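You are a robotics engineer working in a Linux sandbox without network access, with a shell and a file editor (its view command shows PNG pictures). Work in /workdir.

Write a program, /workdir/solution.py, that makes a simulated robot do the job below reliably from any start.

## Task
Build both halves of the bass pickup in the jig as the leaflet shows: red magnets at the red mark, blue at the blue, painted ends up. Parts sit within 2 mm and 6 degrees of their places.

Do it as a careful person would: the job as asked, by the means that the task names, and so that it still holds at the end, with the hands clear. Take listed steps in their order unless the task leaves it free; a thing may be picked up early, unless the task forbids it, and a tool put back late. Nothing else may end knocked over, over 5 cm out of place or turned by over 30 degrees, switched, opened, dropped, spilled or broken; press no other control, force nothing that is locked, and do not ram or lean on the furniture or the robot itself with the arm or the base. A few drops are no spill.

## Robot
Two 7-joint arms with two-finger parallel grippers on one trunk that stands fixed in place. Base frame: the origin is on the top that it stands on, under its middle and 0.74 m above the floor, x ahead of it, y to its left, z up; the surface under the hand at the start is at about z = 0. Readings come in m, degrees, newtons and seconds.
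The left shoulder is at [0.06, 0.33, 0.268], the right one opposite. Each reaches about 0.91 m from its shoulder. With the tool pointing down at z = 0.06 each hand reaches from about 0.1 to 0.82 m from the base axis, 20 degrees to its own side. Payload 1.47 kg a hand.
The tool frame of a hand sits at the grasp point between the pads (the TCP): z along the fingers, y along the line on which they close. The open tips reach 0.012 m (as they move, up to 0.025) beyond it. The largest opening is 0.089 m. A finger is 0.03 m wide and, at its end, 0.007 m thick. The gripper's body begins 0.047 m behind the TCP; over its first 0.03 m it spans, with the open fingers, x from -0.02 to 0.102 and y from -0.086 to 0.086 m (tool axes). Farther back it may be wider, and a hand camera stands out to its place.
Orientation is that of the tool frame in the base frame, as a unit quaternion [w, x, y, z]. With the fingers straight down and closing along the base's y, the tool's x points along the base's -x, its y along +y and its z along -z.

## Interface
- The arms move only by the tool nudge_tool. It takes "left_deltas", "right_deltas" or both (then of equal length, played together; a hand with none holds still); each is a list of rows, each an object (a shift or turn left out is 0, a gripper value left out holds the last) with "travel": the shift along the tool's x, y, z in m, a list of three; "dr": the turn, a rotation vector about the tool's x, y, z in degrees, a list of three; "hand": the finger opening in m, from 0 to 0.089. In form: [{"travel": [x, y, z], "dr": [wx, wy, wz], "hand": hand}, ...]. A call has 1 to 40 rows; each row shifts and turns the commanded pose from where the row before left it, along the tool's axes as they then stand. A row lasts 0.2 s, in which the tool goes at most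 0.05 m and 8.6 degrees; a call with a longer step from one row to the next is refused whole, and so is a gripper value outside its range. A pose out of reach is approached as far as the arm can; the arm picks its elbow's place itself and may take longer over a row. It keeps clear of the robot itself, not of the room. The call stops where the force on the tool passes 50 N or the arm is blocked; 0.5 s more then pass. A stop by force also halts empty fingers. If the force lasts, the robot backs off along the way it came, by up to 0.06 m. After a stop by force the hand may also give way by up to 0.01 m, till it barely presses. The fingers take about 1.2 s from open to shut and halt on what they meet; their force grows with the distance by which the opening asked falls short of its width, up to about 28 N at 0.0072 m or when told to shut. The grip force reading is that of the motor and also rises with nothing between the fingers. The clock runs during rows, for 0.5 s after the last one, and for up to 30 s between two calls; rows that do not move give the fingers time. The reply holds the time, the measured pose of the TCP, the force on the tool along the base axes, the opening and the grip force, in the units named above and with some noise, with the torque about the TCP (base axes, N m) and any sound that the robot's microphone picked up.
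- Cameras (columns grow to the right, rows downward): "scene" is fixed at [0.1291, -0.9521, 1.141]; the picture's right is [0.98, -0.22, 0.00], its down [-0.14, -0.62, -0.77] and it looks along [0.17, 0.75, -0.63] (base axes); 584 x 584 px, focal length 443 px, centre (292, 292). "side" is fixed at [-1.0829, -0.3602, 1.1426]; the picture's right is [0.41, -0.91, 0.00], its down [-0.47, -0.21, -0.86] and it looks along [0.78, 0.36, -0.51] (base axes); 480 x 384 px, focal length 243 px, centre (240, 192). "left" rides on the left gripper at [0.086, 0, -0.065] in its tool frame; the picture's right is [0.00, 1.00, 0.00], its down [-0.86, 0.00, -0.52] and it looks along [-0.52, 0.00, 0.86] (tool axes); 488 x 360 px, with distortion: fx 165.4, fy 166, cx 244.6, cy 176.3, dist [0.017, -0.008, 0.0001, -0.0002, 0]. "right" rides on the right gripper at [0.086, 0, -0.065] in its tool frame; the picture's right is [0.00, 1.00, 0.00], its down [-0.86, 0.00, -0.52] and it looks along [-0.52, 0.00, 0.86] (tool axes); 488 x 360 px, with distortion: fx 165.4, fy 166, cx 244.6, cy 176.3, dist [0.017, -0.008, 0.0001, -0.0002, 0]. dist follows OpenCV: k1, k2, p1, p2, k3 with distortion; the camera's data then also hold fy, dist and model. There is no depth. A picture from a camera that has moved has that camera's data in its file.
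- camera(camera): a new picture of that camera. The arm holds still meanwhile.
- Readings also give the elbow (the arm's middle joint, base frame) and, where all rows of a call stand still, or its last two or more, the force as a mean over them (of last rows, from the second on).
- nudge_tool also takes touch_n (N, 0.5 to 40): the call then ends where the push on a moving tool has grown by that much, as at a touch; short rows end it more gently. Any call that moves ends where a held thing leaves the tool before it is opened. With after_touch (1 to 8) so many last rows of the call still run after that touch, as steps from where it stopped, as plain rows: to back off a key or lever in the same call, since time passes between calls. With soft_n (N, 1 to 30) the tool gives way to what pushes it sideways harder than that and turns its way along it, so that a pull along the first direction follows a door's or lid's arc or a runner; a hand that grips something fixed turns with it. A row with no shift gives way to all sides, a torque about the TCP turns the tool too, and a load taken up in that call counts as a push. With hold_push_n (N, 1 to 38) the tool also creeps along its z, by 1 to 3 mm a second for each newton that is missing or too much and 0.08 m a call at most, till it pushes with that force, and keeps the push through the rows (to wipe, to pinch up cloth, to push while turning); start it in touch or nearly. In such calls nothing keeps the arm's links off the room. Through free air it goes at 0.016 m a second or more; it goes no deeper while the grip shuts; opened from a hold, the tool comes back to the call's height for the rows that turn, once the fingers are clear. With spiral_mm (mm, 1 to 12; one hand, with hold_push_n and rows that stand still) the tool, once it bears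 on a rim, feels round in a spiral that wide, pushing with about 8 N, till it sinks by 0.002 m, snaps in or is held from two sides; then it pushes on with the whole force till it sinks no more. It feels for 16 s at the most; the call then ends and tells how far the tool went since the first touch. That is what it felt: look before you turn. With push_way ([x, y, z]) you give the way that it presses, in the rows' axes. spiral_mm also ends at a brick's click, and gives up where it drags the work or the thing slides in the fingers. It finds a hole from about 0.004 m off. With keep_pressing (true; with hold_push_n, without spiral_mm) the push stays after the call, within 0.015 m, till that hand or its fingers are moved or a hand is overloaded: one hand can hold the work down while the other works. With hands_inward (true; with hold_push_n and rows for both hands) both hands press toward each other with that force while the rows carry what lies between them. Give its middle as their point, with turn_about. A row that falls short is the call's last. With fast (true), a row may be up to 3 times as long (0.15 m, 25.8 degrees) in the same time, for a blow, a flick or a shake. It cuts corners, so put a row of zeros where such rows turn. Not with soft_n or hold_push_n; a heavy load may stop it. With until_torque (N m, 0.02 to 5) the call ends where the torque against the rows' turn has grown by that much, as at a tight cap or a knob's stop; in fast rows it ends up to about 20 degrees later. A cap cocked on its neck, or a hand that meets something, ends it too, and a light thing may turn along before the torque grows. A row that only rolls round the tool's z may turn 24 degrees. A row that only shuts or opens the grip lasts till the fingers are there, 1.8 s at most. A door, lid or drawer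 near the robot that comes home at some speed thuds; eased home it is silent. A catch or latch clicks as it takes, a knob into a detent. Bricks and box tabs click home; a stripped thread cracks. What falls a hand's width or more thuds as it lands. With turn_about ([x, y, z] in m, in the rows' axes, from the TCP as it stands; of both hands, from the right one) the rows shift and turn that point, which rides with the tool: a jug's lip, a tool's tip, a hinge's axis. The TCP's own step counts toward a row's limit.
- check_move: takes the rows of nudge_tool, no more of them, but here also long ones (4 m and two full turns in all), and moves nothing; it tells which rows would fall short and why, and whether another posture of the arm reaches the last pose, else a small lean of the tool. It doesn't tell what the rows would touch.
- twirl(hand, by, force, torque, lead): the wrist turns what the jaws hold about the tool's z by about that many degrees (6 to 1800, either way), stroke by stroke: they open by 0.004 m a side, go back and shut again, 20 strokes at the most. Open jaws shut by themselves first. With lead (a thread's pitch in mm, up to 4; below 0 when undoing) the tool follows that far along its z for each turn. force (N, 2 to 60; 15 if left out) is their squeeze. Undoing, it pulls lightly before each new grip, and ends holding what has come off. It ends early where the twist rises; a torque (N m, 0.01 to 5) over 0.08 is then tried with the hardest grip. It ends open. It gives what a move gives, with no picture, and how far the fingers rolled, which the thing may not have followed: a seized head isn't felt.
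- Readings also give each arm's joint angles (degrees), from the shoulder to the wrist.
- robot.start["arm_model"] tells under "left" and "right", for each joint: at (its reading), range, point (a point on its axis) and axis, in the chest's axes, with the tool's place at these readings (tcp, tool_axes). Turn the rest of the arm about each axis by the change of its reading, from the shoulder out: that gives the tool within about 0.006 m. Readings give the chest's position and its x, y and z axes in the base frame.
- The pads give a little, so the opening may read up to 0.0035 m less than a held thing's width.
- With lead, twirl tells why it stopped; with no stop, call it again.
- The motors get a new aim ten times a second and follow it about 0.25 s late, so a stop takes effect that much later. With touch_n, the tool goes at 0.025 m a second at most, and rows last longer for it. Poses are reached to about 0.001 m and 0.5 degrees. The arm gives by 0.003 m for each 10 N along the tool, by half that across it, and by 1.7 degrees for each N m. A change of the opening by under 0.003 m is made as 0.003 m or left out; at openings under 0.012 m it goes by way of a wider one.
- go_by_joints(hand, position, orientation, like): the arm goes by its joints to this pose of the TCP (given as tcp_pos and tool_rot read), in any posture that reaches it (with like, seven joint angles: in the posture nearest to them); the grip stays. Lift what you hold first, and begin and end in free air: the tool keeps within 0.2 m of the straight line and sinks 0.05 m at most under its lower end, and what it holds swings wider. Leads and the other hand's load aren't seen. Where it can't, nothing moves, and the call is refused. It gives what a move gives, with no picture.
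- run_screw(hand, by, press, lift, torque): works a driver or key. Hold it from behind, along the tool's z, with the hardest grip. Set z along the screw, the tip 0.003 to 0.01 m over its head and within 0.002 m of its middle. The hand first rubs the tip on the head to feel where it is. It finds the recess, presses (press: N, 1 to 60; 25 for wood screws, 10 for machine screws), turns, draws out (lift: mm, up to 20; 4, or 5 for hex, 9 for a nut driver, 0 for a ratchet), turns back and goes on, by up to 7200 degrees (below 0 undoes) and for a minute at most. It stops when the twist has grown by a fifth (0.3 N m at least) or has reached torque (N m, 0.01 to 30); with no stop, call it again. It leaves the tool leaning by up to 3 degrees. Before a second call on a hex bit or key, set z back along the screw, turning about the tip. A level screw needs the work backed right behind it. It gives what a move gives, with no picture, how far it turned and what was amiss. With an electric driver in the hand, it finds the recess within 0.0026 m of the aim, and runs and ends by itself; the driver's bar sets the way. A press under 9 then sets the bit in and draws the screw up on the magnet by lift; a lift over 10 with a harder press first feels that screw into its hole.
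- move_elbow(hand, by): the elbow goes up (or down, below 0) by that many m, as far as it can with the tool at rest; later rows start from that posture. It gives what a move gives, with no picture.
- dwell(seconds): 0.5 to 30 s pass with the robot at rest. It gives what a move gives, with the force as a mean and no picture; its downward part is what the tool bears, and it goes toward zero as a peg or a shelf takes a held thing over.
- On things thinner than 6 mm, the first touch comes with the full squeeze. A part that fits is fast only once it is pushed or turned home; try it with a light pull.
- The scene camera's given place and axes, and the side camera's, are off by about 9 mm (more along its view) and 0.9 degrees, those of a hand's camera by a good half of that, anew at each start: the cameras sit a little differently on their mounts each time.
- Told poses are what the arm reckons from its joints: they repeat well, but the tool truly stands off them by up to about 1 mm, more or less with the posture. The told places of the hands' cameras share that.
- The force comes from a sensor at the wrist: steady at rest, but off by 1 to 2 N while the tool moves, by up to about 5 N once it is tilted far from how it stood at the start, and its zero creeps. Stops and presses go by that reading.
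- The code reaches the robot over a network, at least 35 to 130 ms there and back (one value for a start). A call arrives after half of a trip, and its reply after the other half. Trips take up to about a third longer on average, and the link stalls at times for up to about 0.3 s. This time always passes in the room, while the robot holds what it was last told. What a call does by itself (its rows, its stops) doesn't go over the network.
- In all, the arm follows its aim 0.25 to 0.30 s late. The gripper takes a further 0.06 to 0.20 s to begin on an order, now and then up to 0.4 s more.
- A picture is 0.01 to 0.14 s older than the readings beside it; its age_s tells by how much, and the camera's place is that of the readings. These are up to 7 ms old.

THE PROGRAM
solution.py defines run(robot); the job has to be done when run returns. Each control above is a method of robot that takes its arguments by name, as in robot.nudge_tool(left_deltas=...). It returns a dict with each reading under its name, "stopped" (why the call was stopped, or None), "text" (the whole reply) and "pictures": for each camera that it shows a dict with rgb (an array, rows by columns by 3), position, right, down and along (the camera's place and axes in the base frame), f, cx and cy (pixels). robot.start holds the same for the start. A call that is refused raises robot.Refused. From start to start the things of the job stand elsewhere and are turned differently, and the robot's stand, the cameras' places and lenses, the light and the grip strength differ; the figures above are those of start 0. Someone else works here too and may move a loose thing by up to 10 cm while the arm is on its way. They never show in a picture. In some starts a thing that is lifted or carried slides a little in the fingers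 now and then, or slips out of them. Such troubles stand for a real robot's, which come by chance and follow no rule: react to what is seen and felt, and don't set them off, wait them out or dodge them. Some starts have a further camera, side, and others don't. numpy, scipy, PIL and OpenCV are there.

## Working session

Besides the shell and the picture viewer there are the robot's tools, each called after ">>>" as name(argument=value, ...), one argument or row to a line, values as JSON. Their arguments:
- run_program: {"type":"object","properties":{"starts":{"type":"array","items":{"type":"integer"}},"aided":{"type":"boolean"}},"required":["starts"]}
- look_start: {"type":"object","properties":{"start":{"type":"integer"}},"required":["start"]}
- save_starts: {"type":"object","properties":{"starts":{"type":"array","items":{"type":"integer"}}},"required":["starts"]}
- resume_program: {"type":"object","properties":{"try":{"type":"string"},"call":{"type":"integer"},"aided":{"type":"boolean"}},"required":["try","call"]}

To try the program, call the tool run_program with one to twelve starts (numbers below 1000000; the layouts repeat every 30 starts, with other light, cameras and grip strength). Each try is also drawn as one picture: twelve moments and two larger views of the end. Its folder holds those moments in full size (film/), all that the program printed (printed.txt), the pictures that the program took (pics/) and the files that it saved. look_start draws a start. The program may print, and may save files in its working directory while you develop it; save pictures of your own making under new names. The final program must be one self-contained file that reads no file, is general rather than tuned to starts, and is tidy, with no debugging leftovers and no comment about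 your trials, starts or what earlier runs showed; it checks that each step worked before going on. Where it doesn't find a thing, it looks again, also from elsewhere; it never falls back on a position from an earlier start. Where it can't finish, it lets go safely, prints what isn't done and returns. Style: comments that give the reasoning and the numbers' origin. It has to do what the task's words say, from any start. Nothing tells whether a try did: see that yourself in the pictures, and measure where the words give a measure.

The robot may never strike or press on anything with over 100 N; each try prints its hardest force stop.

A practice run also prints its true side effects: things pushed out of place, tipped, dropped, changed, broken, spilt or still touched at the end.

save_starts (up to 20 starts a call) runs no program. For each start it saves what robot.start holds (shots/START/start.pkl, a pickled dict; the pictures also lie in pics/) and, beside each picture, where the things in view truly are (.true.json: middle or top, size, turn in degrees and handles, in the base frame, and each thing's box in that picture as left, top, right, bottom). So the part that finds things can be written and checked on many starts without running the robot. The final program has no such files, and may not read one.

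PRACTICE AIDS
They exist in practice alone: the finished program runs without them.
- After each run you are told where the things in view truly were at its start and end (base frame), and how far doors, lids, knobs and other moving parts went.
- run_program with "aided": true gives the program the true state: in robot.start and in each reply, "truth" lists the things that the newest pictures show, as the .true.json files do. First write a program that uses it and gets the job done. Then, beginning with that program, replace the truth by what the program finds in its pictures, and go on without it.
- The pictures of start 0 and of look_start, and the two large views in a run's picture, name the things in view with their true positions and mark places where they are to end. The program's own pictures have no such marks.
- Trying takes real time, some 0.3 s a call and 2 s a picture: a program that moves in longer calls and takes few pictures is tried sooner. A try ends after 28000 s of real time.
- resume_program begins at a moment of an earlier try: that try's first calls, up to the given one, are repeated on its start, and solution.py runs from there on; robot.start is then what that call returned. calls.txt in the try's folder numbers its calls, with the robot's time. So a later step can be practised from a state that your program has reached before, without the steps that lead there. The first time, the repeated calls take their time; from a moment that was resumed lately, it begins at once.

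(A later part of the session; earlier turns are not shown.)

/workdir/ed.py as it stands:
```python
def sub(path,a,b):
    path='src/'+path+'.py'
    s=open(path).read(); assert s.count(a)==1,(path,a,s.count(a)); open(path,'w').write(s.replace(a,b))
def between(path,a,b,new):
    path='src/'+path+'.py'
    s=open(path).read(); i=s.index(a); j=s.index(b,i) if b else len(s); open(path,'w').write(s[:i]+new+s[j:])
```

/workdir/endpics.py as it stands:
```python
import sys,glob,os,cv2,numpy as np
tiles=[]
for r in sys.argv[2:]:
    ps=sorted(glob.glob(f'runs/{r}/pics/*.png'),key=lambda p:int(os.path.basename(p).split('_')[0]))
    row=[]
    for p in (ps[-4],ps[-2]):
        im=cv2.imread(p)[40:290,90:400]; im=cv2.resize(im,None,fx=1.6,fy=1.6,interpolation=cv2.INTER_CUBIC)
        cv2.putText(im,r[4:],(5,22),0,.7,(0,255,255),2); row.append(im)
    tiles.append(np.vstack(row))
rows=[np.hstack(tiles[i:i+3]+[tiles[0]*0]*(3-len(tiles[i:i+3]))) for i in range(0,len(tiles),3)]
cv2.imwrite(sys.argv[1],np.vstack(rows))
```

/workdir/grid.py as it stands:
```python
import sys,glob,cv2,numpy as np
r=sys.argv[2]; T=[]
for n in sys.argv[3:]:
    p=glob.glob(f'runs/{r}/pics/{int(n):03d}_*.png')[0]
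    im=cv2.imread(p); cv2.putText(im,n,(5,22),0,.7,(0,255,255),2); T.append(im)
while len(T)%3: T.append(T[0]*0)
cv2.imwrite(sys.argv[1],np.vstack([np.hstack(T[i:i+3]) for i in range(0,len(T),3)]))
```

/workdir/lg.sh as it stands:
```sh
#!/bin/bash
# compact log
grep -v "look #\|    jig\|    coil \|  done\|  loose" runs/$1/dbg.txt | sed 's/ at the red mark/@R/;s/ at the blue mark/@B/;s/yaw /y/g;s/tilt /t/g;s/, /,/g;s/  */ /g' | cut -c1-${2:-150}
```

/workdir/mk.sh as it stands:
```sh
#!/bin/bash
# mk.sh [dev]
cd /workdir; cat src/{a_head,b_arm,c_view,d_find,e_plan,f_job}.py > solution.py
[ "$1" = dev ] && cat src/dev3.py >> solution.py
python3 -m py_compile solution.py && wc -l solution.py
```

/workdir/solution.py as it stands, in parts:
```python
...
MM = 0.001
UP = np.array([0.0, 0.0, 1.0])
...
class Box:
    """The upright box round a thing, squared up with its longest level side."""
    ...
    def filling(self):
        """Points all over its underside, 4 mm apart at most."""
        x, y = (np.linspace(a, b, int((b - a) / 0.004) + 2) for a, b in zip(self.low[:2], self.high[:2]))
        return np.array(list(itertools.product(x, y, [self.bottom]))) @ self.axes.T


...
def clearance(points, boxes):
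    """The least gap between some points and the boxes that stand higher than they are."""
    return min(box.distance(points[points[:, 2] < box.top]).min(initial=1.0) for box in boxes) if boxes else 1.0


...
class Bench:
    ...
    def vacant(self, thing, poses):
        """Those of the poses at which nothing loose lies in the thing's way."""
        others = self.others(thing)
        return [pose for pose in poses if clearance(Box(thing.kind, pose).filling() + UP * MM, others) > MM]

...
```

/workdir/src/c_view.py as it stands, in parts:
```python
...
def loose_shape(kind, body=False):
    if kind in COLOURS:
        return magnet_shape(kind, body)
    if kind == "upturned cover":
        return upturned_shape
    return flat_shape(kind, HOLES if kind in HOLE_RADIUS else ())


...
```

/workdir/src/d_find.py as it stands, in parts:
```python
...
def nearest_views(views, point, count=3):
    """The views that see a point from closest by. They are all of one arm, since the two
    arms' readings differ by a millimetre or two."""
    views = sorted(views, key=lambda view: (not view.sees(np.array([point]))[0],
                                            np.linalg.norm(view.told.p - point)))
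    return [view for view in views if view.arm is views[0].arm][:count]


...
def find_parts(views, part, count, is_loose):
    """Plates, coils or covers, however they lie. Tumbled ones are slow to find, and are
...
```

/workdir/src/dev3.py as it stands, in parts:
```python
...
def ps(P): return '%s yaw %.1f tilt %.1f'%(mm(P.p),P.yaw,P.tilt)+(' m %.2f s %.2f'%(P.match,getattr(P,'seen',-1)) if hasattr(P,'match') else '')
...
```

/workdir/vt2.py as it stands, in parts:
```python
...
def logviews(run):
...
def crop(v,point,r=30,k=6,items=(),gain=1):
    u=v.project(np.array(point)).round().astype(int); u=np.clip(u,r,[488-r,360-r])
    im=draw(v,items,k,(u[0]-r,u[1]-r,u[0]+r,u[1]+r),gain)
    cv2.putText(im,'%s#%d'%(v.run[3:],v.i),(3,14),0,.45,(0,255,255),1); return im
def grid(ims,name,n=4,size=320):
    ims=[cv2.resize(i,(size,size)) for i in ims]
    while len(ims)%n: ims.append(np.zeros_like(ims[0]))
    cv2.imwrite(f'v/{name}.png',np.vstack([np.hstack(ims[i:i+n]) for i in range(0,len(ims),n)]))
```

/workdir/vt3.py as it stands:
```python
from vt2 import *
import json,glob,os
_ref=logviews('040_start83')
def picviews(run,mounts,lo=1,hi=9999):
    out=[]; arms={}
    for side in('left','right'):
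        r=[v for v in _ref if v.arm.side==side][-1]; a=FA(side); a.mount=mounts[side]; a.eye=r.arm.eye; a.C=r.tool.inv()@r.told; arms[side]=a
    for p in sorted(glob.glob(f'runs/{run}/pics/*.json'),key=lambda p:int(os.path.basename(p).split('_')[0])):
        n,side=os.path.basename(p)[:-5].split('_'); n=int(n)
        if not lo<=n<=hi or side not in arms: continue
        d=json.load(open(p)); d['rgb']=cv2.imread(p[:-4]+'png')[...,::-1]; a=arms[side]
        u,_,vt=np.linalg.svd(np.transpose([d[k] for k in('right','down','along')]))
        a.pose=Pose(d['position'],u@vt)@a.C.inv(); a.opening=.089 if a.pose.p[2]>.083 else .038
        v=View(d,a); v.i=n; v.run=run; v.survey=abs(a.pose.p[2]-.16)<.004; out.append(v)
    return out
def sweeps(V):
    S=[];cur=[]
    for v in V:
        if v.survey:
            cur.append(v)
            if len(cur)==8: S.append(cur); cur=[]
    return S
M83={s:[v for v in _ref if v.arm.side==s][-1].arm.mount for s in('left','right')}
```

```bash
cd /workdir && ./lg.sh 044_start83 170 | head -40; cat ex12.py | head -60; ls -la ex1*.py
```

```text
 cal right [0.9,2.7,1.8] [-0.22 0.34 -0.2 ] [215.4,-183.6,18.0] y-25.8 t0.0 m 0.99 s 0.99
 cal left [0.8,3.1,-9.9] [ 0.06 -0.04 0.19] [215.3,-183.3,18.0] y-25.5 t0.0 m 1.00 s 1.00
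 seated a plate@R True off [0.1,0.3,0.1] y-0.1 t0.9 m 1.00 s 1.00 TRUE d [-0.0,0.3,0.2] y-25.0 t0
PLAN a plate@B ASIDE left plate cost 0.7 drawback 0.0 [227.8,79.4,15.7] y-89.9 t21.7 real 228
 part [226.9,78.9,15.7] y-89.8 t21.9 m 0.98 s 1.00 TRUE d [-0.5,-1.0,0.8] y-90.0 t25
 feel False short [0.2,-0.5,-0.3] p [222.3,78.2,37.0] f [0.2,0.1,0.1] w 68.4
 grip p [222.5,78.2,37.2] f [0.3,0.0,0.2] w 55.9
 held [-12.2,0.0,18.0] y-90.0 t0.0
 feel True short [0.3,0.1,-6.3] p [265.6,-182.1,40.3] f [0.4,0.1,0.8] w 55.9
 grip p [265.6,-182.0,41.0] f [0.5,0.0,0.0] w 62.9
PLAN a plate@B left plate cost 4.4 drawback 3.8 [271.1,-170.9,20.0] y-25.5 t0.0 m 1.00 s -1.00 real 357
 part [271.8,-170.2,20.1] y-25.8 t0.0 m 1.00 s 1.00 TRUE d [0.8,-0.2,0.1] y-26.0 t0
 feel True short [0.3,-0.2,-1.4] p [263.6,-166.4,45.8] f [-0.2,0.4,0.7] w 35.9
 grip p [263.8,-166.7,46.4] f [0.8,0.2,1.5] w 25.9
 held [-15.4,0.0,22.5] y180.0 t15.0
 load [-15.4,-0.1,23.1] y180.0 t14.9 m 0.97 blind TRUE d [0.7,-0.4,-0.3] y-25.0 t0
 settle miss [-0.2,0.1,-0.2] 0.29
 feel False short [0.1,-0.0,-0.2] p [234.0,-216.8,46.2] f [0.2,1.2,1.7] w 25.9
 TRY plate 0 True
 grip p [233.8,-216.6,47.0] f [-0.1,0.3,-0.1] w 33.7
 seated a plate@B True off [-0.2,-0.4,0.3] y-0.2 t1.4 m 1.00 s 0.88 TRUE d [-0.4,-0.7,0.5] y-25.0 t0
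Traceback (most recent call last):
 File "solution.py",line 1888,in run
 try: _run(robot)
 ~~~~^^^^^^^
 File "solution.py",line 1803,in run
 job.build()
 ~~~~~~~~~^^
 File "solution.py",line 1775,in build
 self.advance(self.bench.missing()[0])
 ~~~~~~~~~~~~^^^^^^^^^^^^^^^^^^^^^^^^^
 File "solution.py",line 1895,in _a
 if slot.kind not in ('plate',): raise RuntimeError('plates done')
 ^^^^^^^^^^^^^^^^^^^^^^^^^^^^^^^^^
RuntimeError: plates done

END real 427
import time,re
def nat(a,pose,j3=0):
    lk=a.linkage; joints=np.array([-a.outward*a.bearing(pose),0,j3,120,0,60,a.outward*a.roll(pose)])
    w=np.array([1,1,1,.2,.2,.2])
    for _ in range(60):
        tool,J,pts=lk.forward(joints)
        e=np.r_[pose.p-tool.p,turn_vector(pose.R@tool.R.T)]*w
        if np.linalg.norm(e)<1e-4: return joints
        J=J*w[:,None]; J[:,2]=0
        s=np.degrees(J.T@np.linalg.solve(J@J.T+1e-5*np.eye(6),e)); joints=joints+s*min(1,20/abs(s).max())
    return joints
def run(robot):
    L,R=Arm(robot,'left'),Arm(robot,'right')
    J=lambda q:' '.join('%d'%round(x) for x in q)
    def jump(a,pose,show=True):
        like=nat(a,pose)
        t=a.reply['clock']; t0=time.time()
        try: a.read(robot.go_by_joints(hand=a.side,position=pose.p.tolist(),like=[float(x) for x in like],orientation=np.roll(Rotation.from_matrix(pose.R).as_quat(),1).tolist()))
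        except robot.Refused as e: print('REFUSED',pose.p.round(2),J(like),str(e)[:60]); return False
        a.aim=pose
        if show: print(pose.p.round(2),'like',J(like),'| got',J(a.joints) if abs(like-a.joints).max()>3 else 'same','dt %.1f/%.1f'%(a.reply['clock']-t,time.time()-t0),a.reply['stopped'] or '')
        return True
    def rows(a,p):
        try: a.move(p); print('    rows',p.p.round(2),J(a.joints))
        except Setback as e: print('    rows',e,J(a.joints))
    jump(R,Pose([.2,-.62,.25],pointing_down(-150)))
    jump(L,Pose([.33,0,.2],pointing_down(0)))
    jump(L,Pose([.33,.1,.14],pointing_down(120)))
    for yaw in (180,90):
        for r in (.33,.28,.24,.20):
            P=Pose([.06+r*np.cos(-.5),.33+r*np.sin(-.5),.14],pointing_down(yaw-29))
            if jump(L,P) and r<.3:
                rows(L,P.at_height(.075)); rows(L,P)
    for r,lean in((.14,20),(.11,30)):
        P=Pose([.06+r*np.cos(-.5),.33+r*np.sin(-.5),.14],pointing_down(180-29)@about_y(-lean))
        if jump(L,P): rows(L,P.at_height(.09)); rows(L,P)
    jump(L,Pose([.33,.1,.14],pointing_down(120)))
    g=Pose([0.28,0,0.10],pointing_down(90)@about_y(50))
    jump(L,g.at_height(.14)); rows(L,g)
    th=g@on_its_side(0,.017).held; hold=th@from_above('red',AT_EDGE).held.inv()
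    jump(R,Pose([.3,-.35,.2],pointing_down(-120)))
    if jump(R,hold.backed(.1)): rows(R,hold.backed(.02)); rows(R,hold.backed(.1))
-rw-r--r-- 1 agent agent 1013 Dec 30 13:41 ex1.py
-rw-r--r-- 1 agent agent 1740 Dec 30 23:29 ex10.py
-rw-r--r-- 1 agent agent 2004 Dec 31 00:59 ex11.py
-rw-r--r-- 1 agent agent 2302 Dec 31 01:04 ex12.py
-rw-r--r-- 1 agent agent 2804 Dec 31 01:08 ex13.py
-rw-r--r-- 1 agent agent 2478 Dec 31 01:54 ex14.py
```

```bash
cd /workdir && ./mk.sh && cat > t32.py <<'E'
from vt3 import *
run=sys.argv[1]; V=picviews(run,{'left':np.zeros(6),'right':np.zeros(6)})
print(' '.join('%d:%.0f'%(v.i,v.tool.p[2]*1e3) for v in V if not v.survey and v.i<int(sys.argv[2])))
E
python3 t32.py 039_start87 700
```

```text
1806 solution.py
49:80 55:69 62:100 82:80 89:69 96:100 103:72 157:72 169:53 174:56 179:56 186:56 190:56 195:56 199:57 204:56 214:66 262:85 265:85 271:85 274:85 281:75 326:85 329:85 335:85 338:85 356:76 403:85 406:85 413:85 416:85 433:75 445:56 449:56 459:90 462:90 504:85 508:85 514:84 517:85 524:77 532:56 540:90 543:91 560:75 571:59 583:90 586:90 594:72 605:62 614:90 617:90 623:73 635:62 644:90 647:89 689:86 692:85 698:85
```

```bash
cd /workdir && python3 grid.py v/g.png 039_start87 157 169 179 195 204 214 262 281 356 433 445 459
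```

```text
(no output)
```

View /workdir/v/g.png

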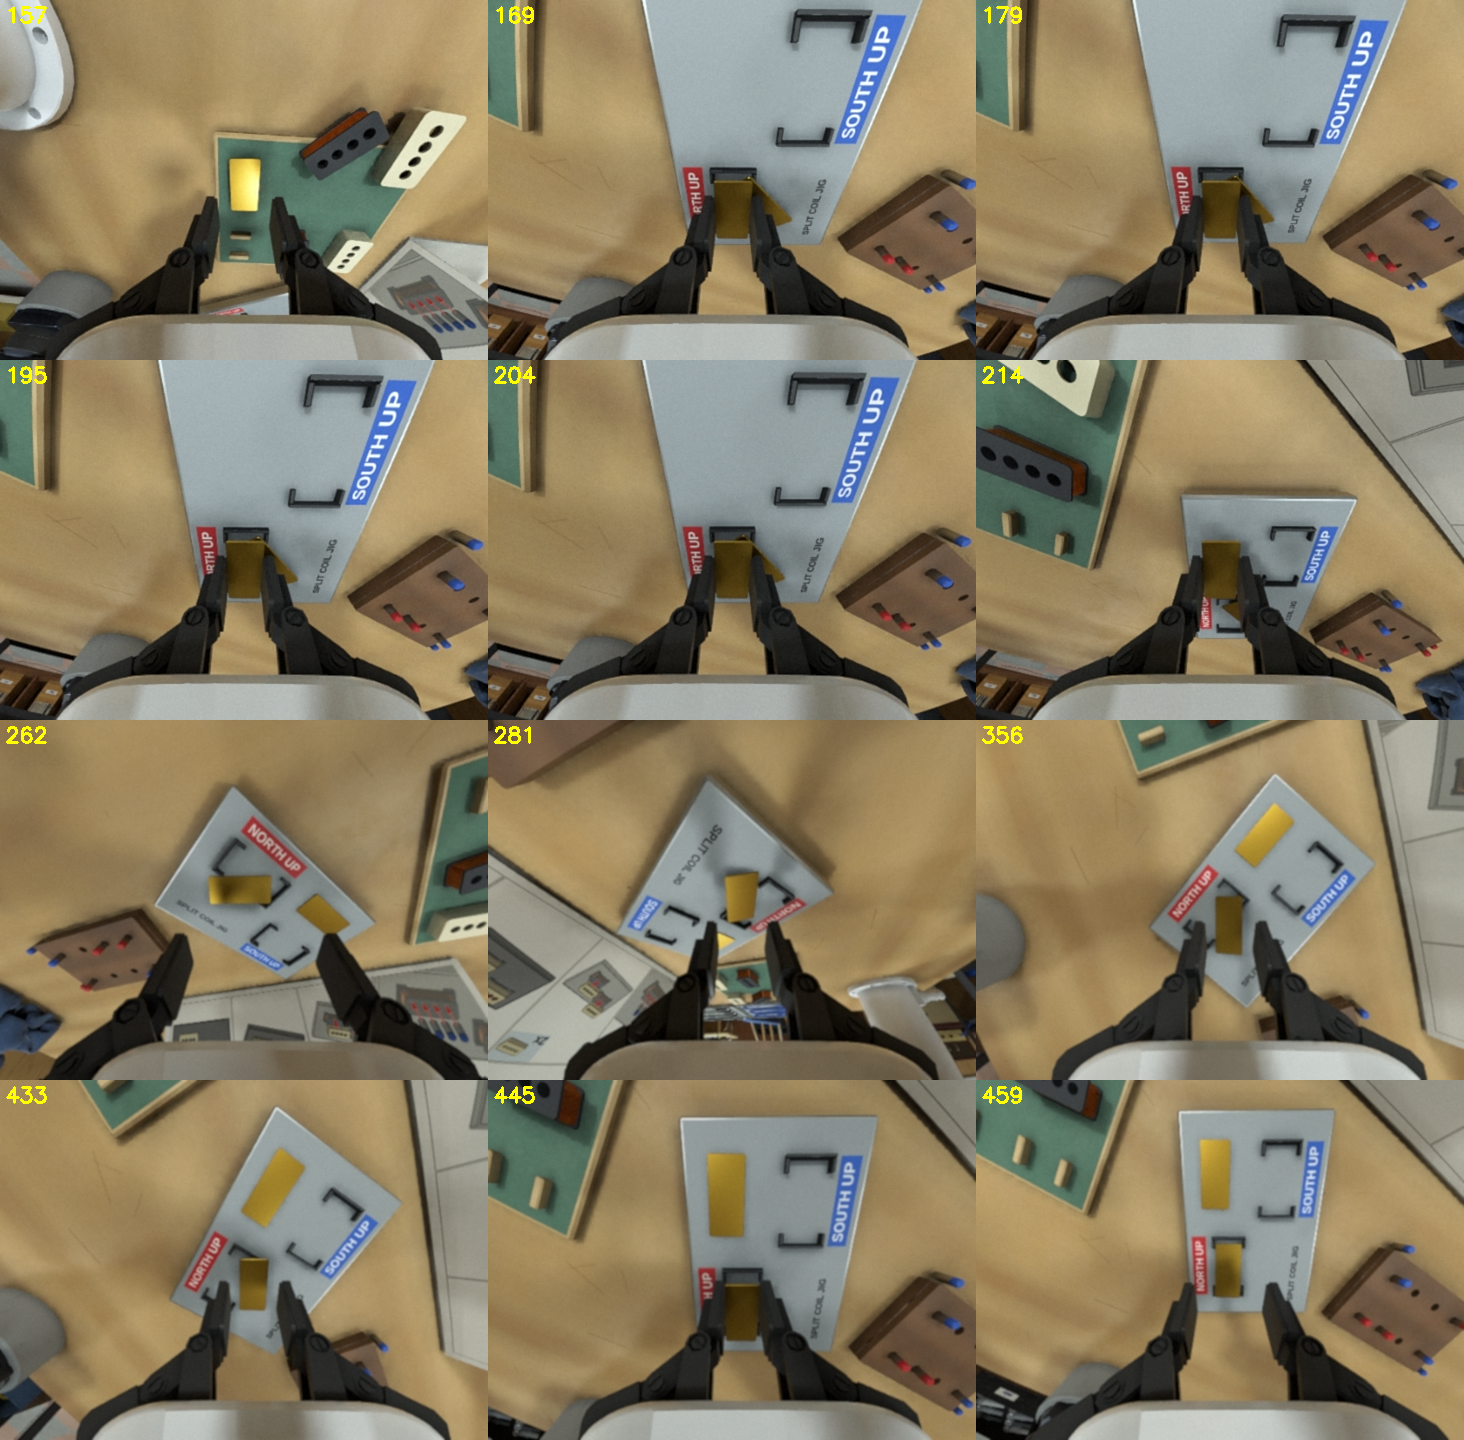

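```bash
cd /workdir && cat > t33.py <<'E'
from vt3 import *
ref=logviews('040_start87'); M={s:[v for v in ref if v.arm.side==s][-1].arm.mount for s in('left','right')}
V=picviews('039_start87',M,hi=520); ims=[]
for S in sweeps(V)[1:]:
    print('sweep',S[0].i)
    T=find_parts(S,'plate',2,lambda t:True)
    for t in T: print('   ',ps(t.pose))
    for v in nearest_views(S,np.array([.262,-.06,.02]),2):
        ims.append(crop(v,[.262,-.06,.02],35,8,[(t.pose,loose_shape('plate')) for t in T]))
grid(ims[:8],'g',4,400)
E
python3 t33.py
```

```text
sweep 118
    [267.2, -67.4, 20.9] yaw 74.5 tilt 0.0 m 0.91 s 0.92
    [247.7, 234.9, 16.9] yaw 94.7 tilt 0.0 m 0.76 s 1.00
sweep 225
    [265.6, -63.7, 23.2] yaw 72.2 tilt 10.4 m 0.95 s 0.83
    [322.7, 5.5, 20.6] yaw 31.3 tilt 0.0 m 0.92 s 1.00
sweep 289
    [265.2, -63.8, 23.1] yaw 72.9 tilt 9.5 m 0.93 s 0.67
    [322.8, 6.0, 20.5] yaw 31.4 tilt 0.0 m 0.91 s 1.00
sweep 367
    [272.1, -63.5, 22.4] yaw 63.1 tilt 9.5 m 0.99 s 0.88
    [321.7, 6.9, 22.2] yaw 31.8 tilt 0.0 m 0.89 s 0.74
sweep 469
    [322.7, 5.5, 20.5] yaw 31.5 tilt 0.0 m 0.94 s 1.00
    [253.1, -52.1, 23.2] yaw 32.1 tilt 0.0 m 0.91 s 0.84
```

View /workdir/v/g.png

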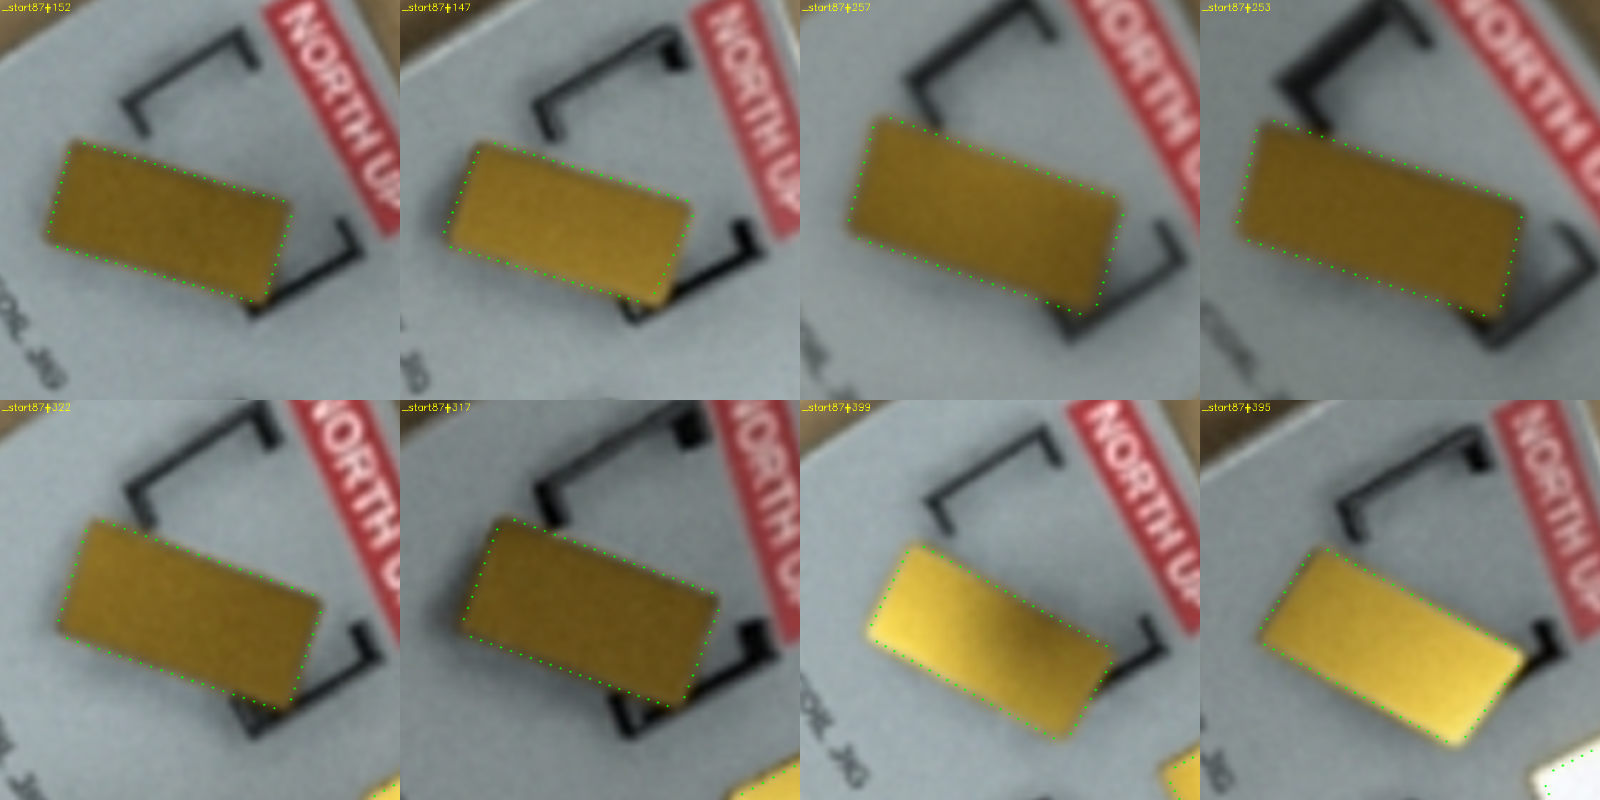

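```bash
cd /workdir && python3 - <<'E'
from ed import *
sub('e_plan','''        """Those of the poses at which nothing loose lies in the thing's way."""
        others = self.others(thing)
        return [pose for pose in poses if clearance(Box(thing.kind, pose).filling() + UP * MM, others) > MM]''',
'''        """Those of the poses at which nothing loose lies in the thing's way. A survey may put a
        fallen plate as much too low as it is thick, so the test reaches 2 mm deeper."""
        others = self.others(thing)
        return [pose for pose in poses if clearance(Box(thing.kind, pose).filling() - 2 * MM * UP, others) > MM]''')
E
./mk.sh; python3 t5.py > v/t5_new.txt; diff <(sed 's/ t .*//' v/t5_old.txt) <(sed 's/ t .*//' v/t5_new.txt); awk 'length>120' solution.py; diff v/final_v1.py.txt solution.py; cp solution.py v/final_v2.py.txt
```

```text
1807 solution.py
521c521
< BLEED = 0.6     # in a soft picture, a bright bench eats up to a pixel into a magnet's paint
---
> BLEED = 0.6     # in a soft picture, what is bright spreads by up to a pixel into what is dark
578c578
< JIG_TOP, BOARD_TOP, STAND_HOLE_FLOOR = SIZE["jig"][2], 0.008, 0.012
---
> JIG_TOP, BOARD_TOP, RISER_TOP, STAND_HOLE_FLOOR = SIZE["jig"][2], 0.008, 0.016, 0.012
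1111a1112,1113
>             if abs(thing.pose.R[2, 1]) > 0.1:       # propped up on one side, it is taken by its ends' raised halves
>                 grips += [from_above(kind, along, room + MM, tight, True) for along in (0.012, -0.012)]
1243c1245,1246
<         """Those of the poses at which nothing loose lies in the thing's way."""
---
>         """Those of the poses at which nothing loose lies in the thing's way. A survey may put a
>         fallen plate as much too low as it is thick, so the test reaches 2 mm deeper."""
1245c1248
<         return [pose for pose in poses if clearance(Box(thing.kind, pose).filling() + UP * MM, others) > MM]
---
>         return [pose for pose in poses if clearance(Box(thing.kind, pose).filling() - 2 * MM * UP, others) > MM]
1274,1275c1277,1280
<                 points = tool(np.vstack([grip.fingers, CAMERA]))        # the floor merely stops the tips
<                 points[:, 2] = np.maximum(points[:, 2], Box(thing.kind, pose).bottom + 1.5 * MM)
---
>                 points, floor = tool(np.vstack([grip.fingers, CAMERA])), Box(thing.kind, pose).bottom
>                 # The floor merely stops the tips; but if it does so early, they get no hold.
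>                 cost += 10 * max((floor - points[:, 2].min()) / MM - 1.5, 0) ** 2
>                 points[:, 2] = np.maximum(points[:, 2], floor + 1.5 * MM)
1324a1330
>             self.ghosts = [thing.pose.p for thing in parts]     # finds that were doubted get another chance
1526a1533,1539
>         if thing.kind == "plate" and pose.tilt < 1:
>             # Bright brass looks larger, and so up to 2.5 mm nearer. Tips that aim that much too
>             # high ride over a plate, so its height is taken from what it rests on.
>             floor = self.bench.floor_under(pose.p)
>             for top in np.add([floor] if floor else [0, BOARD_TOP, RISER_TOP], SIZE["plate"][2]):
>                 if abs(pose.p[2] - top) < 3.5 * MM:
>                     pose = fit([view], shape, pose.at_height(top), leeway(3, 3, 0.5, 0, 0, 4, BLEED))
1528c1541
<         if not convinces(thing.kind, pose) or (thing.kind == "plate" and kind_by_colour(view, pose) != "plate"):
---
>         if not convinces(thing.kind, pose) or (thing.kind == "plate" and kind_by_colour(view, pose) == "coil"):
1631c1644
<             pose = fit([view], shape, view.tool @ held, leeway(1, 1, 1, 0.3, 0.3, 1))
---
>             pose = fit([view], shape, view.tool @ held, leeway(1, 1, 1, 0.3, 0.3, 1, BLEED * (kind == "plate")))
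```

>>> run_program(
  starts=[113,76,79,81,82,85],
)

```text
start 113: the program ran to its end; ended at 666 s after 593 calls; force stops 0; side effects: none; picture: runs/045_start113/film.png
truly, at the start (base frame, m): pickup jig middle [0.215, -0.183, 0.012], turned -26.0 degrees; brass base plate middle [0.209, 0.08, 0.017], turned -87.0 degrees; wound coil middle [0.223, 0.18, 0.008], turned -24.0 degrees; pickup cover middle [0.306, 0.175, 0.007], turned 162.0 degrees; north pole magnet middle [0.234, -0.352, 0.022], turned -90.0 degrees; north pole magnet middle [0.234, -0.384, 0.022], turned -90.0 degrees; north pole magnet middle [0.286, -0.416, 0.022], turned -90.0 degrees; north pole magnet middle [0.313, -0.437, 0.01], turned 33.0 degrees; brass base plate middle [0.209, -0.01, 0.017], turned -92.0 degrees; wound coil middle [0.268, -0.039, 0.016], turned -131.0 degrees; pickup cover middle [0.337, -0.01, 0.015], turned -96.0 degrees; south pole magnet middle [0.314, -0.396, 0.01], turned -54.0 degrees; south pole magnet middle [0.266, -0.322, 0.01], turned -39.0 degrees; pickup leaflet middle [0.505, -0.185, 0.133], turned -88.0 degrees; coil board middle [0.275, 0.035, 0.008], turned -90.0 degrees; blue tour t-shirt middle [0.291, -0.737, 0.046], its own corners (two of the hem, then the upper outer ends) [[0.333, -0.638, 0.002], [0.315, -0.67, 0.002], [0.251, -0.64, 0.031], [0.265, -0.641, 0.004]], the middle of its top edge [0.27, -0.795, 0.079], 12% lying open
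truly, at the end (base frame, m): pickup jig middle [0.215, -0.183, 0.012], turned -26.0 degrees; brass base plate middle [0.241, -0.22, 0.019], turned -25.0 degrees; wound coil middle [0.242, -0.22, 0.028], turned -26.0 degrees; pickup cover middle [0.242, -0.22, 0.031], turned 154.0 degrees; north pole magnet middle [0.193, -0.149, 0.03], turned -99.0 degrees; north pole magnet middle [0.182, -0.144, 0.03], turned -100.0 degrees; north pole magnet middle [0.172, -0.139, 0.03], turned -30.0 degrees; north pole magnet middle [0.204, -0.154, 0.03], turned 27.0 degrees; brass base plate middle [0.188, -0.146, 0.019], turned -25.0 degrees; wound coil middle [0.188, -0.146, 0.028], turned 155.0 degrees; pickup cover middle [0.187, -0.146, 0.031], turned -26.0 degrees; south pole magnet middle [0.247, -0.223, 0.03], turned -63.0 degrees; south pole magnet middle [0.237, -0.218, 0.03], turned 5.0 degrees; south pole magnet middle [0.258, -0.228, 0.03], turned 144.0 degrees; south pole magnet middle [0.225, -0.212, 0.03], turned -101.0 degrees
truly, parts that move: brown shipping carton back wall turns from 90 (shut) to 0 (open) degrees: 178 at the start, 178 to 178 on the way, 178 at the end; brown shipping carton left wall turns from 90 (shut) to 0 (open) degrees: 2 at the start, 2 to 2 on the way, 2 at the end; brown shipping carton left bottom flap turns from 90 (shut) to 0 (open) degrees: 0 at the start, 0 to 0 on the way, 0 at the end; brown shipping carton back bottom flap turns from 90 (shut) to 0 (open) degrees: 0 at the start, 0 to 0 on the way, 0 at the end
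the right arm finds no way to [0.28 0.   0.11]; looking again
Both halves are built.

start 76: the program ran to its end; ended at 784 s after 753 calls; force stops 0; side effects: none; picture: runs/045_start76/film.png
truly, at the start (base frame, m): pickup jig middle [0.26, 0.01, 0.012], turned -90.0 degrees; brass base plate middle [0.209, 0.28, 0.017], turned -87.0 degrees; wound coil middle [0.21, 0.392, 0.008], turned -67.0 degrees; pickup cover middle [0.337, 0.28, 0.015], turned -88.0 degrees; north pole magnet middle [0.19, -0.19, 0.004], turned 101.0 degrees; north pole magnet middle [0.202, -0.127, 0.01], turned 72.0 degrees; north pole magnet middle [0.27, -0.275, 0.01], turned -81.0 degrees; north pole magnet middle [0.318, -0.258, 0.01], turned 117.0 degrees; brass base plate middle [0.209, 0.19, 0.017], turned -92.0 degrees; wound coil middle [0.273, 0.19, 0.016], turned -85.0 degrees; pickup cover middle [0.337, 0.19, 0.015], turned -96.0 degrees; south pole magnet middle [0.286, -0.152, 0.022], turned -90.0 degrees; south pole magnet middle [0.286, -0.184, 0.022], turned -90.0 degrees; south pole magnet middle [0.19, -0.224, 0.004], turned -86.0 degrees; south pole magnet middle [0.205, -0.255, 0.01], turned 121.0 degrees; pickup leaflet middle [0.505, -0.031, 0.133], turned -90.0 degrees
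truly, at the end (base frame, m): pickup jig middle [0.26, 0.01, 0.012], turned -90.0 degrees; brass base plate middle [0.238, -0.03, 0.019], turned -90.0 degrees; wound coil middle [0.238, -0.03, 0.028], turned -90.0 degrees; pickup cover middle [0.238, -0.03, 0.031], turned -90.0 degrees; north pole magnet middle [0.283, 0.032, 0.03], turned -135.0 degrees; north pole magnet middle [0.282, 0.068, 0.03], turned 172.0 degrees; north pole magnet middle [0.282, 0.044, 0.03], turned -66.0 degrees; north pole magnet middle [0.282, 0.056, 0.03], turned -165.0 degrees; brass base plate middle [0.282, 0.05, 0.019], turned -90.0 degrees; wound coil middle [0.282, 0.05, 0.028], turned -90.0 degrees; pickup cover middle [0.282, 0.05, 0.031], turned -90.0 degrees; south pole magnet middle [0.239, -0.012, 0.03], turned -90.0 degrees; south pole magnet middle [0.239, -0.024, 0.03], turned -94.0 degrees; south pole magnet middle [0.238, -0.048, 0.03], turned -76.0 degrees; south pole magnet middle [0.238, -0.036, 0.03], turned 38.0 degrees
a part has slipped out of the left hand; looking again
Both halves are built.

start 79: the program ran to its end; ended at 547 s after 532 calls; force stops 0; side effects: none; picture: runs/045_start79/film.png
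truly, at the start (base frame, m): pickup jig middle [0.274, -0.042, 0.012], turned 93.0 degrees; brass base plate middle [0.259, 0.23, 0.017], turned -87.0 degrees; wound coil middle [0.316, 0.286, 0.014], turned 82.0 degrees; pickup cover middle [0.393, 0.27, 0.014], turned 7.0 degrees; north pole magnet middle [0.284, -0.202, 0.022], turned -90.0 degrees; north pole magnet middle [0.284, -0.234, 0.022], turned -90.0 degrees; north pole magnet middle [0.336, -0.266, 0.022], turned -90.0 degrees; north pole magnet middle [0.336, -0.298, 0.022], turned -90.0 degrees; brass base plate middle [0.259, 0.14, 0.017], turned -92.0 degrees; wound coil middle [0.33, 0.108, 0.016], turned -119.0 degrees; pickup cover middle [0.387, 0.14, 0.015], turned -96.0 degrees; south pole magnet middle [0.363, -0.235, 0.01], turned 16.0 degrees; south pole magnet middle [0.336, -0.234, 0.022], turned -90.0 degrees; south pole magnet middle [0.284, -0.266, 0.022], turned -90.0 degrees; south pole magnet middle [0.284, -0.298, 0.022], turned -90.0 degrees; pickup leaflet middle [0.539, 0.01, 0.133], turned -88.0 degrees
truly, at the end (base frame, m): pickup jig middle [0.274, -0.042, 0.012], turned 93.0 degrees; wound coil middle [0.294, -0.001, 0.028], turned 93.0 degrees; pickup cover middle [0.293, 0.0, 0.031], turned 93.0 degrees; north pole magnet middle [0.254, -0.077, 0.03], turned -147.0 degrees; north pole magnet middle [0.254, -0.089, 0.03], turned -27.0 degrees; north pole magnet middle [0.253, -0.065, 0.03], turned -103.0 degrees; brass base plate middle [0.254, -0.083, 0.019], turned -87.0 degrees; wound coil middle [0.254, -0.083, 0.028], turned -88.0 degrees; pickup cover middle [0.254, -0.083, 0.031], turned -87.0 degrees; south pole magnet middle [0.293, 0.018, 0.03], turned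 -74.0 degrees; south pole magnet middle [0.295, -0.018, 0.03], turned -84.0 degrees; south pole magnet middle [0.294, -0.007, 0.03], turned -89.0 degrees; south pole magnet middle [0.294, 0.006, 0.03], turned -88.0 degrees
Both halves are built.

start 81: the program ran to its end; ended at 1522 s after 1536 calls; force stops 0; side effects: none; picture: runs/045_start81/film.png
truly, at the start (base frame, m): pickup jig middle [0.262, -0.194, 0.012], turned -6.0 degrees; brass base plate middle [0.209, 0.03, 0.017], turned -87.0 degrees; wound coil middle [0.25, 0.134, 0.008], turned 25.0 degrees; pickup cover middle [0.332, 0.096, 0.012], turned 54.0 degrees; north pole magnet middle [0.202, -0.376, 0.01], turned 103.0 degrees; brass base plate middle [0.209, -0.06, 0.017], turned -92.0 degrees; wound coil middle [0.273, -0.06, 0.016], turned -85.0 degrees; pickup cover middle [0.337, -0.06, 0.015], turned -96.0 degrees; south pole magnet middle [0.19, -0.465, 0.004], turned 87.0 degrees; pickup leaflet middle [0.485, -0.194, 0.133], turned -89.0 degrees; coil board middle [0.275, -0.015, 0.008], turned -90.0 degrees; screw carton middle [0.635, 0.105, 0.02], turned -96.0 degrees; power plug middle [0.417, 0.216, 0.009], turned -90.0 degrees; blue tour t-shirt middle [0.291, -0.787, 0.046], its own corners (two of the hem, then the upper outer ends) [[0.334, -0.688, 0.002], [0.315, -0.72, 0.002], [0.252, -0.69, 0.031], [0.265, -0.691, 0.004]], the middle of its top edge [0.27, -0.845, 0.079], 12% lying open; power lead middle [0.558, 0.236, 0.006]; power plug middle [0.417, 0.256, 0.009], turned -90.0 degrees
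truly, at the end (base frame, m): pickup jig middle [0.262, -0.194, 0.012], turned -6.0 degrees; brass base plate middle [0.3, -0.22, 0.019], turned -6.0 degrees; wound coil middle [0.224, -0.168, 0.028], turned -6.0 degrees; pickup cover middle [0.332, 0.096, 0.012], turned 54.0 degrees; brass base plate middle [0.225, -0.168, 0.019], turned -6.0 degrees; wound coil middle [0.299, -0.22, 0.028], turned -6.0 degrees; pickup cover middle [0.337, -0.06, 0.015], turned -96.0 degrees; south pole magnet middle [0.19, -0.465, 0.004], turned 87.0 degrees; south pole magnet middle [0.234, -0.498, 0.022], turned -90.0 degrees
truly, parts that move: brown shipping carton back wall turns from 90 (shut) to 0 (open) degrees: 178 at the start, 178 to 178 on the way, 178 at the end; brown shipping carton left wall turns from 90 (shut) to 0 (open) degrees: 2 at the start, 2 to 2 on the way, 2 at the end
a part has slipped out of the right hand; looking again
the fingers met something on their way to a red magnet; looking again
the fingers met something on their way to a red magnet; looking again
the fingers met something on their way to a red magnet; looking again
the fingers met something on their way to a red magnet; looking again
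the fingers did not get hold of a red magnet; looking again
the fingers met something on their way to a red magnet; looking again
the fingers met something on their way to a red magnet; looking again
a red magnet is not where it was; looking again
the fingers met something on their way to a red magnet; looking again
the fingers met something on their way to a red magnet; looking again
the fingers met something on their way to a red magnet; looking again
a red magnet is not where it was; looking again
the fingers met something on their way to a red magnet; looking again
the fingers met something on their way to a red magnet; looking again
the fingers met something on their way to a red magnet; looking again
the fingers met something on their way to a red magnet; looking again
the fingers did not get hold of a red magnet; looking again
the fingers met something on their way to a red magnet; looking again
the fingers met something on their way to a red magnet; looking again
Not done: a red magnet at the red mark; a blue magnet at the blue mark; a blue magnet at the blue mark; a blue magnet at the blue mark; a blue magnet at the blue mark; a cover at the red mark; a cover at the blue mark

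start 82: the program ran to its end; ended at 600 s after 538 calls; force stops 0; side effects: none; picture: runs/045_start82/film.png
truly, at the start (base frame, m): pickup jig middle [0.308, -0.191, 0.012], turned -176.0 degrees; brass base plate middle [0.259, 0.03, 0.017], turned -87.0 degrees; wound coil middle [0.367, 0.047, 0.016], turned 149.0 degrees; pickup cover middle [0.306, 0.122, 0.007], turned 51.0 degrees; north pole magnet middle [0.284, -0.402, 0.022], turned -90.0 degrees; north pole magnet middle [0.284, -0.434, 0.022], turned -90.0 degrees; north pole magnet middle [0.365, -0.503, 0.01], turned 152.0 degrees; brass base plate middle [0.259, -0.06, 0.017], turned -92.0 degrees; wound coil middle [0.323, -0.06, 0.016], turned -85.0 degrees; pickup cover middle [0.377, -0.076, 0.015], turned 88.0 degrees; south pole magnet middle [0.323, -0.373, 0.01], turned 112.0 degrees; south pole magnet middle [0.336, -0.434, 0.022], turned -90.0 degrees; coil board middle [0.325, -0.015, 0.008], turned -90.0 degrees; pickup leaflet middle [0.558, -0.275, 0.133], turned -90.0 degrees; power plug middle [0.467, 0.216, 0.009], turned -90.0 degrees; blue tour t-shirt middle [0.341, -0.787, 0.046], its own corners (two of the hem, then the upper outer ends) [[0.383, -0.688, 0.002], [0.365, -0.72, 0.002], [0.301, -0.69, 0.031], [0.315, -0.691, 0.004]], the middle of its top edge [0.32, -0.845, 0.079], 12% lying open
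truly, at the end (base frame, m): pickup jig middle [0.308, -0.191, 0.012], turned -176.0 degrees; brass base plate middle [0.35, -0.21, 0.019], turned -176.0 degrees; wound coil middle [0.266, -0.172, 0.028], turned -176.0 degrees; pickup cover middle [0.35, -0.21, 0.031], turned 3.0 degrees; brass base plate middle [0.267, -0.172, 0.019], turned -176.0 degrees; wound coil middle [0.35, -0.211, 0.028], turned 4.0 degrees; pickup cover middle [0.266, -0.171, 0.031], turned 4.0 degrees; south pole magnet middle [0.248, -0.173, 0.03], turned 8.0 degrees
Both halves are built.

start 85: the program ran to its end; ended at 673 s after 623 calls; force stops 0; side effects: none; picture: runs/045_start85/film.png
truly, at the start (base frame, m): pickup jig middle [0.26, -0.09, 0.012], turned -90.0 degrees; brass base plate middle [0.209, 0.18, 0.017], turned -87.0 degrees; wound coil middle [0.214, 0.291, 0.008], turned -5.0 degrees; pickup cover middle [0.341, 0.283, 0.007], turned 153.0 degrees; north pole magnet middle [0.234, -0.252, 0.022], turned -90.0 degrees; north pole magnet middle [0.234, -0.284, 0.022], turned -90.0 degrees; north pole magnet middle [0.293, -0.377, 0.01], turned -178.0 degrees; north pole magnet middle [0.286, -0.348, 0.022], turned -90.0 degrees; brass base plate middle [0.209, 0.09, 0.017], turned -92.0 degrees; wound coil middle [0.271, 0.099, 0.016], turned 88.0 degrees; pickup cover middle [0.337, 0.09, 0.015], turned -96.0 degrees; south pole magnet middle [0.286, -0.252, 0.022], turned -90.0 degrees; south pole magnet middle [0.329, -0.304, 0.004], turned 95.0 degrees; south pole magnet middle [0.221, -0.377, 0.01], turned -44.0 degrees; south pole magnet middle [0.264, -0.374, 0.01], turned -50.0 degrees; pickup leaflet middle [0.503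, -0.07, 0.133], turned -91.0 degrees
truly, at the end (base frame, m): pickup jig middle [0.26, -0.09, 0.012], turned -90.0 degrees; wound coil middle [0.238, -0.13, 0.028], turned -90.0 degrees; pickup cover middle [0.238, -0.131, 0.031], turned 90.0 degrees; north pole magnet middle [0.282, -0.056, 0.03], turned -61.0 degrees; north pole magnet middle [0.282, -0.044, 0.03], turned -150.0 degrees; north pole magnet middle [0.281, -0.068, 0.03], turned -170.0 degrees; north pole magnet middle [0.282, -0.032, 0.03], turned -74.0 degrees; brass base plate middle [0.282, -0.05, 0.019], turned -89.0 degrees; wound coil middle [0.282, -0.05, 0.028], turned 90.0 degrees; pickup cover middle [0.282, -0.051, 0.031], turned -90.0 degrees; south pole magnet middle [0.238, -0.112, 0.03], turned -90.0 degrees; south pole magnet middle [0.238, -0.136, 0.03], turned 136.0 degrees; south pole magnet middle [0.238, -0.149, 0.03], turned 136.0 degrees; south pole magnet middle [0.238, -0.124, 0.03], turned -36.0 degrees
Both halves are built.
```

```bash
cd /workdir && python3 t32.py 045_start81 2000; python3 endpics.py v/end45.png 045_start113 045_start76 045_start79 045_start82 045_start85; python3 -c "
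import cv2;im=cv2.imread('v/end45.png');cv2.imwrite('v/end45.png',cv2.resize(im,None,fx=.7,fy=.7,interpolation=cv2.INTER_AREA))"
```

```text
47:80 54:70 61:100 79:81 86:70 93:100 100:72 114:54 124:90 127:90 135:72 148:54 160:90 163:90 170:72 182:62 193:90 196:90 203:73 215:63 225:90 228:90 244:72 257:80 265:90 268:90 275:75 286:82 296:89 299:89 305:74 317:82 325:89 329:89 335:72 346:69 354:71 403:85 406:85 412:85 415:85 422:72 467:85 470:85 476:85 479:85 485:72 530:86 533:85 539:84 542:85 560:72 605:85 608:85 614:85 617:85 623:72 667:85 670:85 676:85 679:85 693:72 739:86 742:85 748:85 751:85 758:72 802:85 805:85 811:85 814:85 820:72 864:85 867:85 873:85 876:85 882:72 924:85 927:85 933:84 936:85 954:72 998:85 1001:85 1007:85 1010:85 1016:72 1060:85 1063:85 1069:85 1072:85 1078:72 1122:85 1125:85 1131:85 1134:85 1140:72 1182:85 1185:85 1191:85 1194:85 1209:75 1252:85 1255:86 1261:85 1264:85 1278:75 1321:85 1324:85 1330:85 1333:85 1339:71 1383:85 1386:85 1392:85 1395:85 1401:72 1445:85 1448:85 1454:85 1457:85 1463:72 1509:85 1512:85 1518:85 1521:85 1527:75 1571:85 1574:85 1580:85 1583:85 1590:72
```

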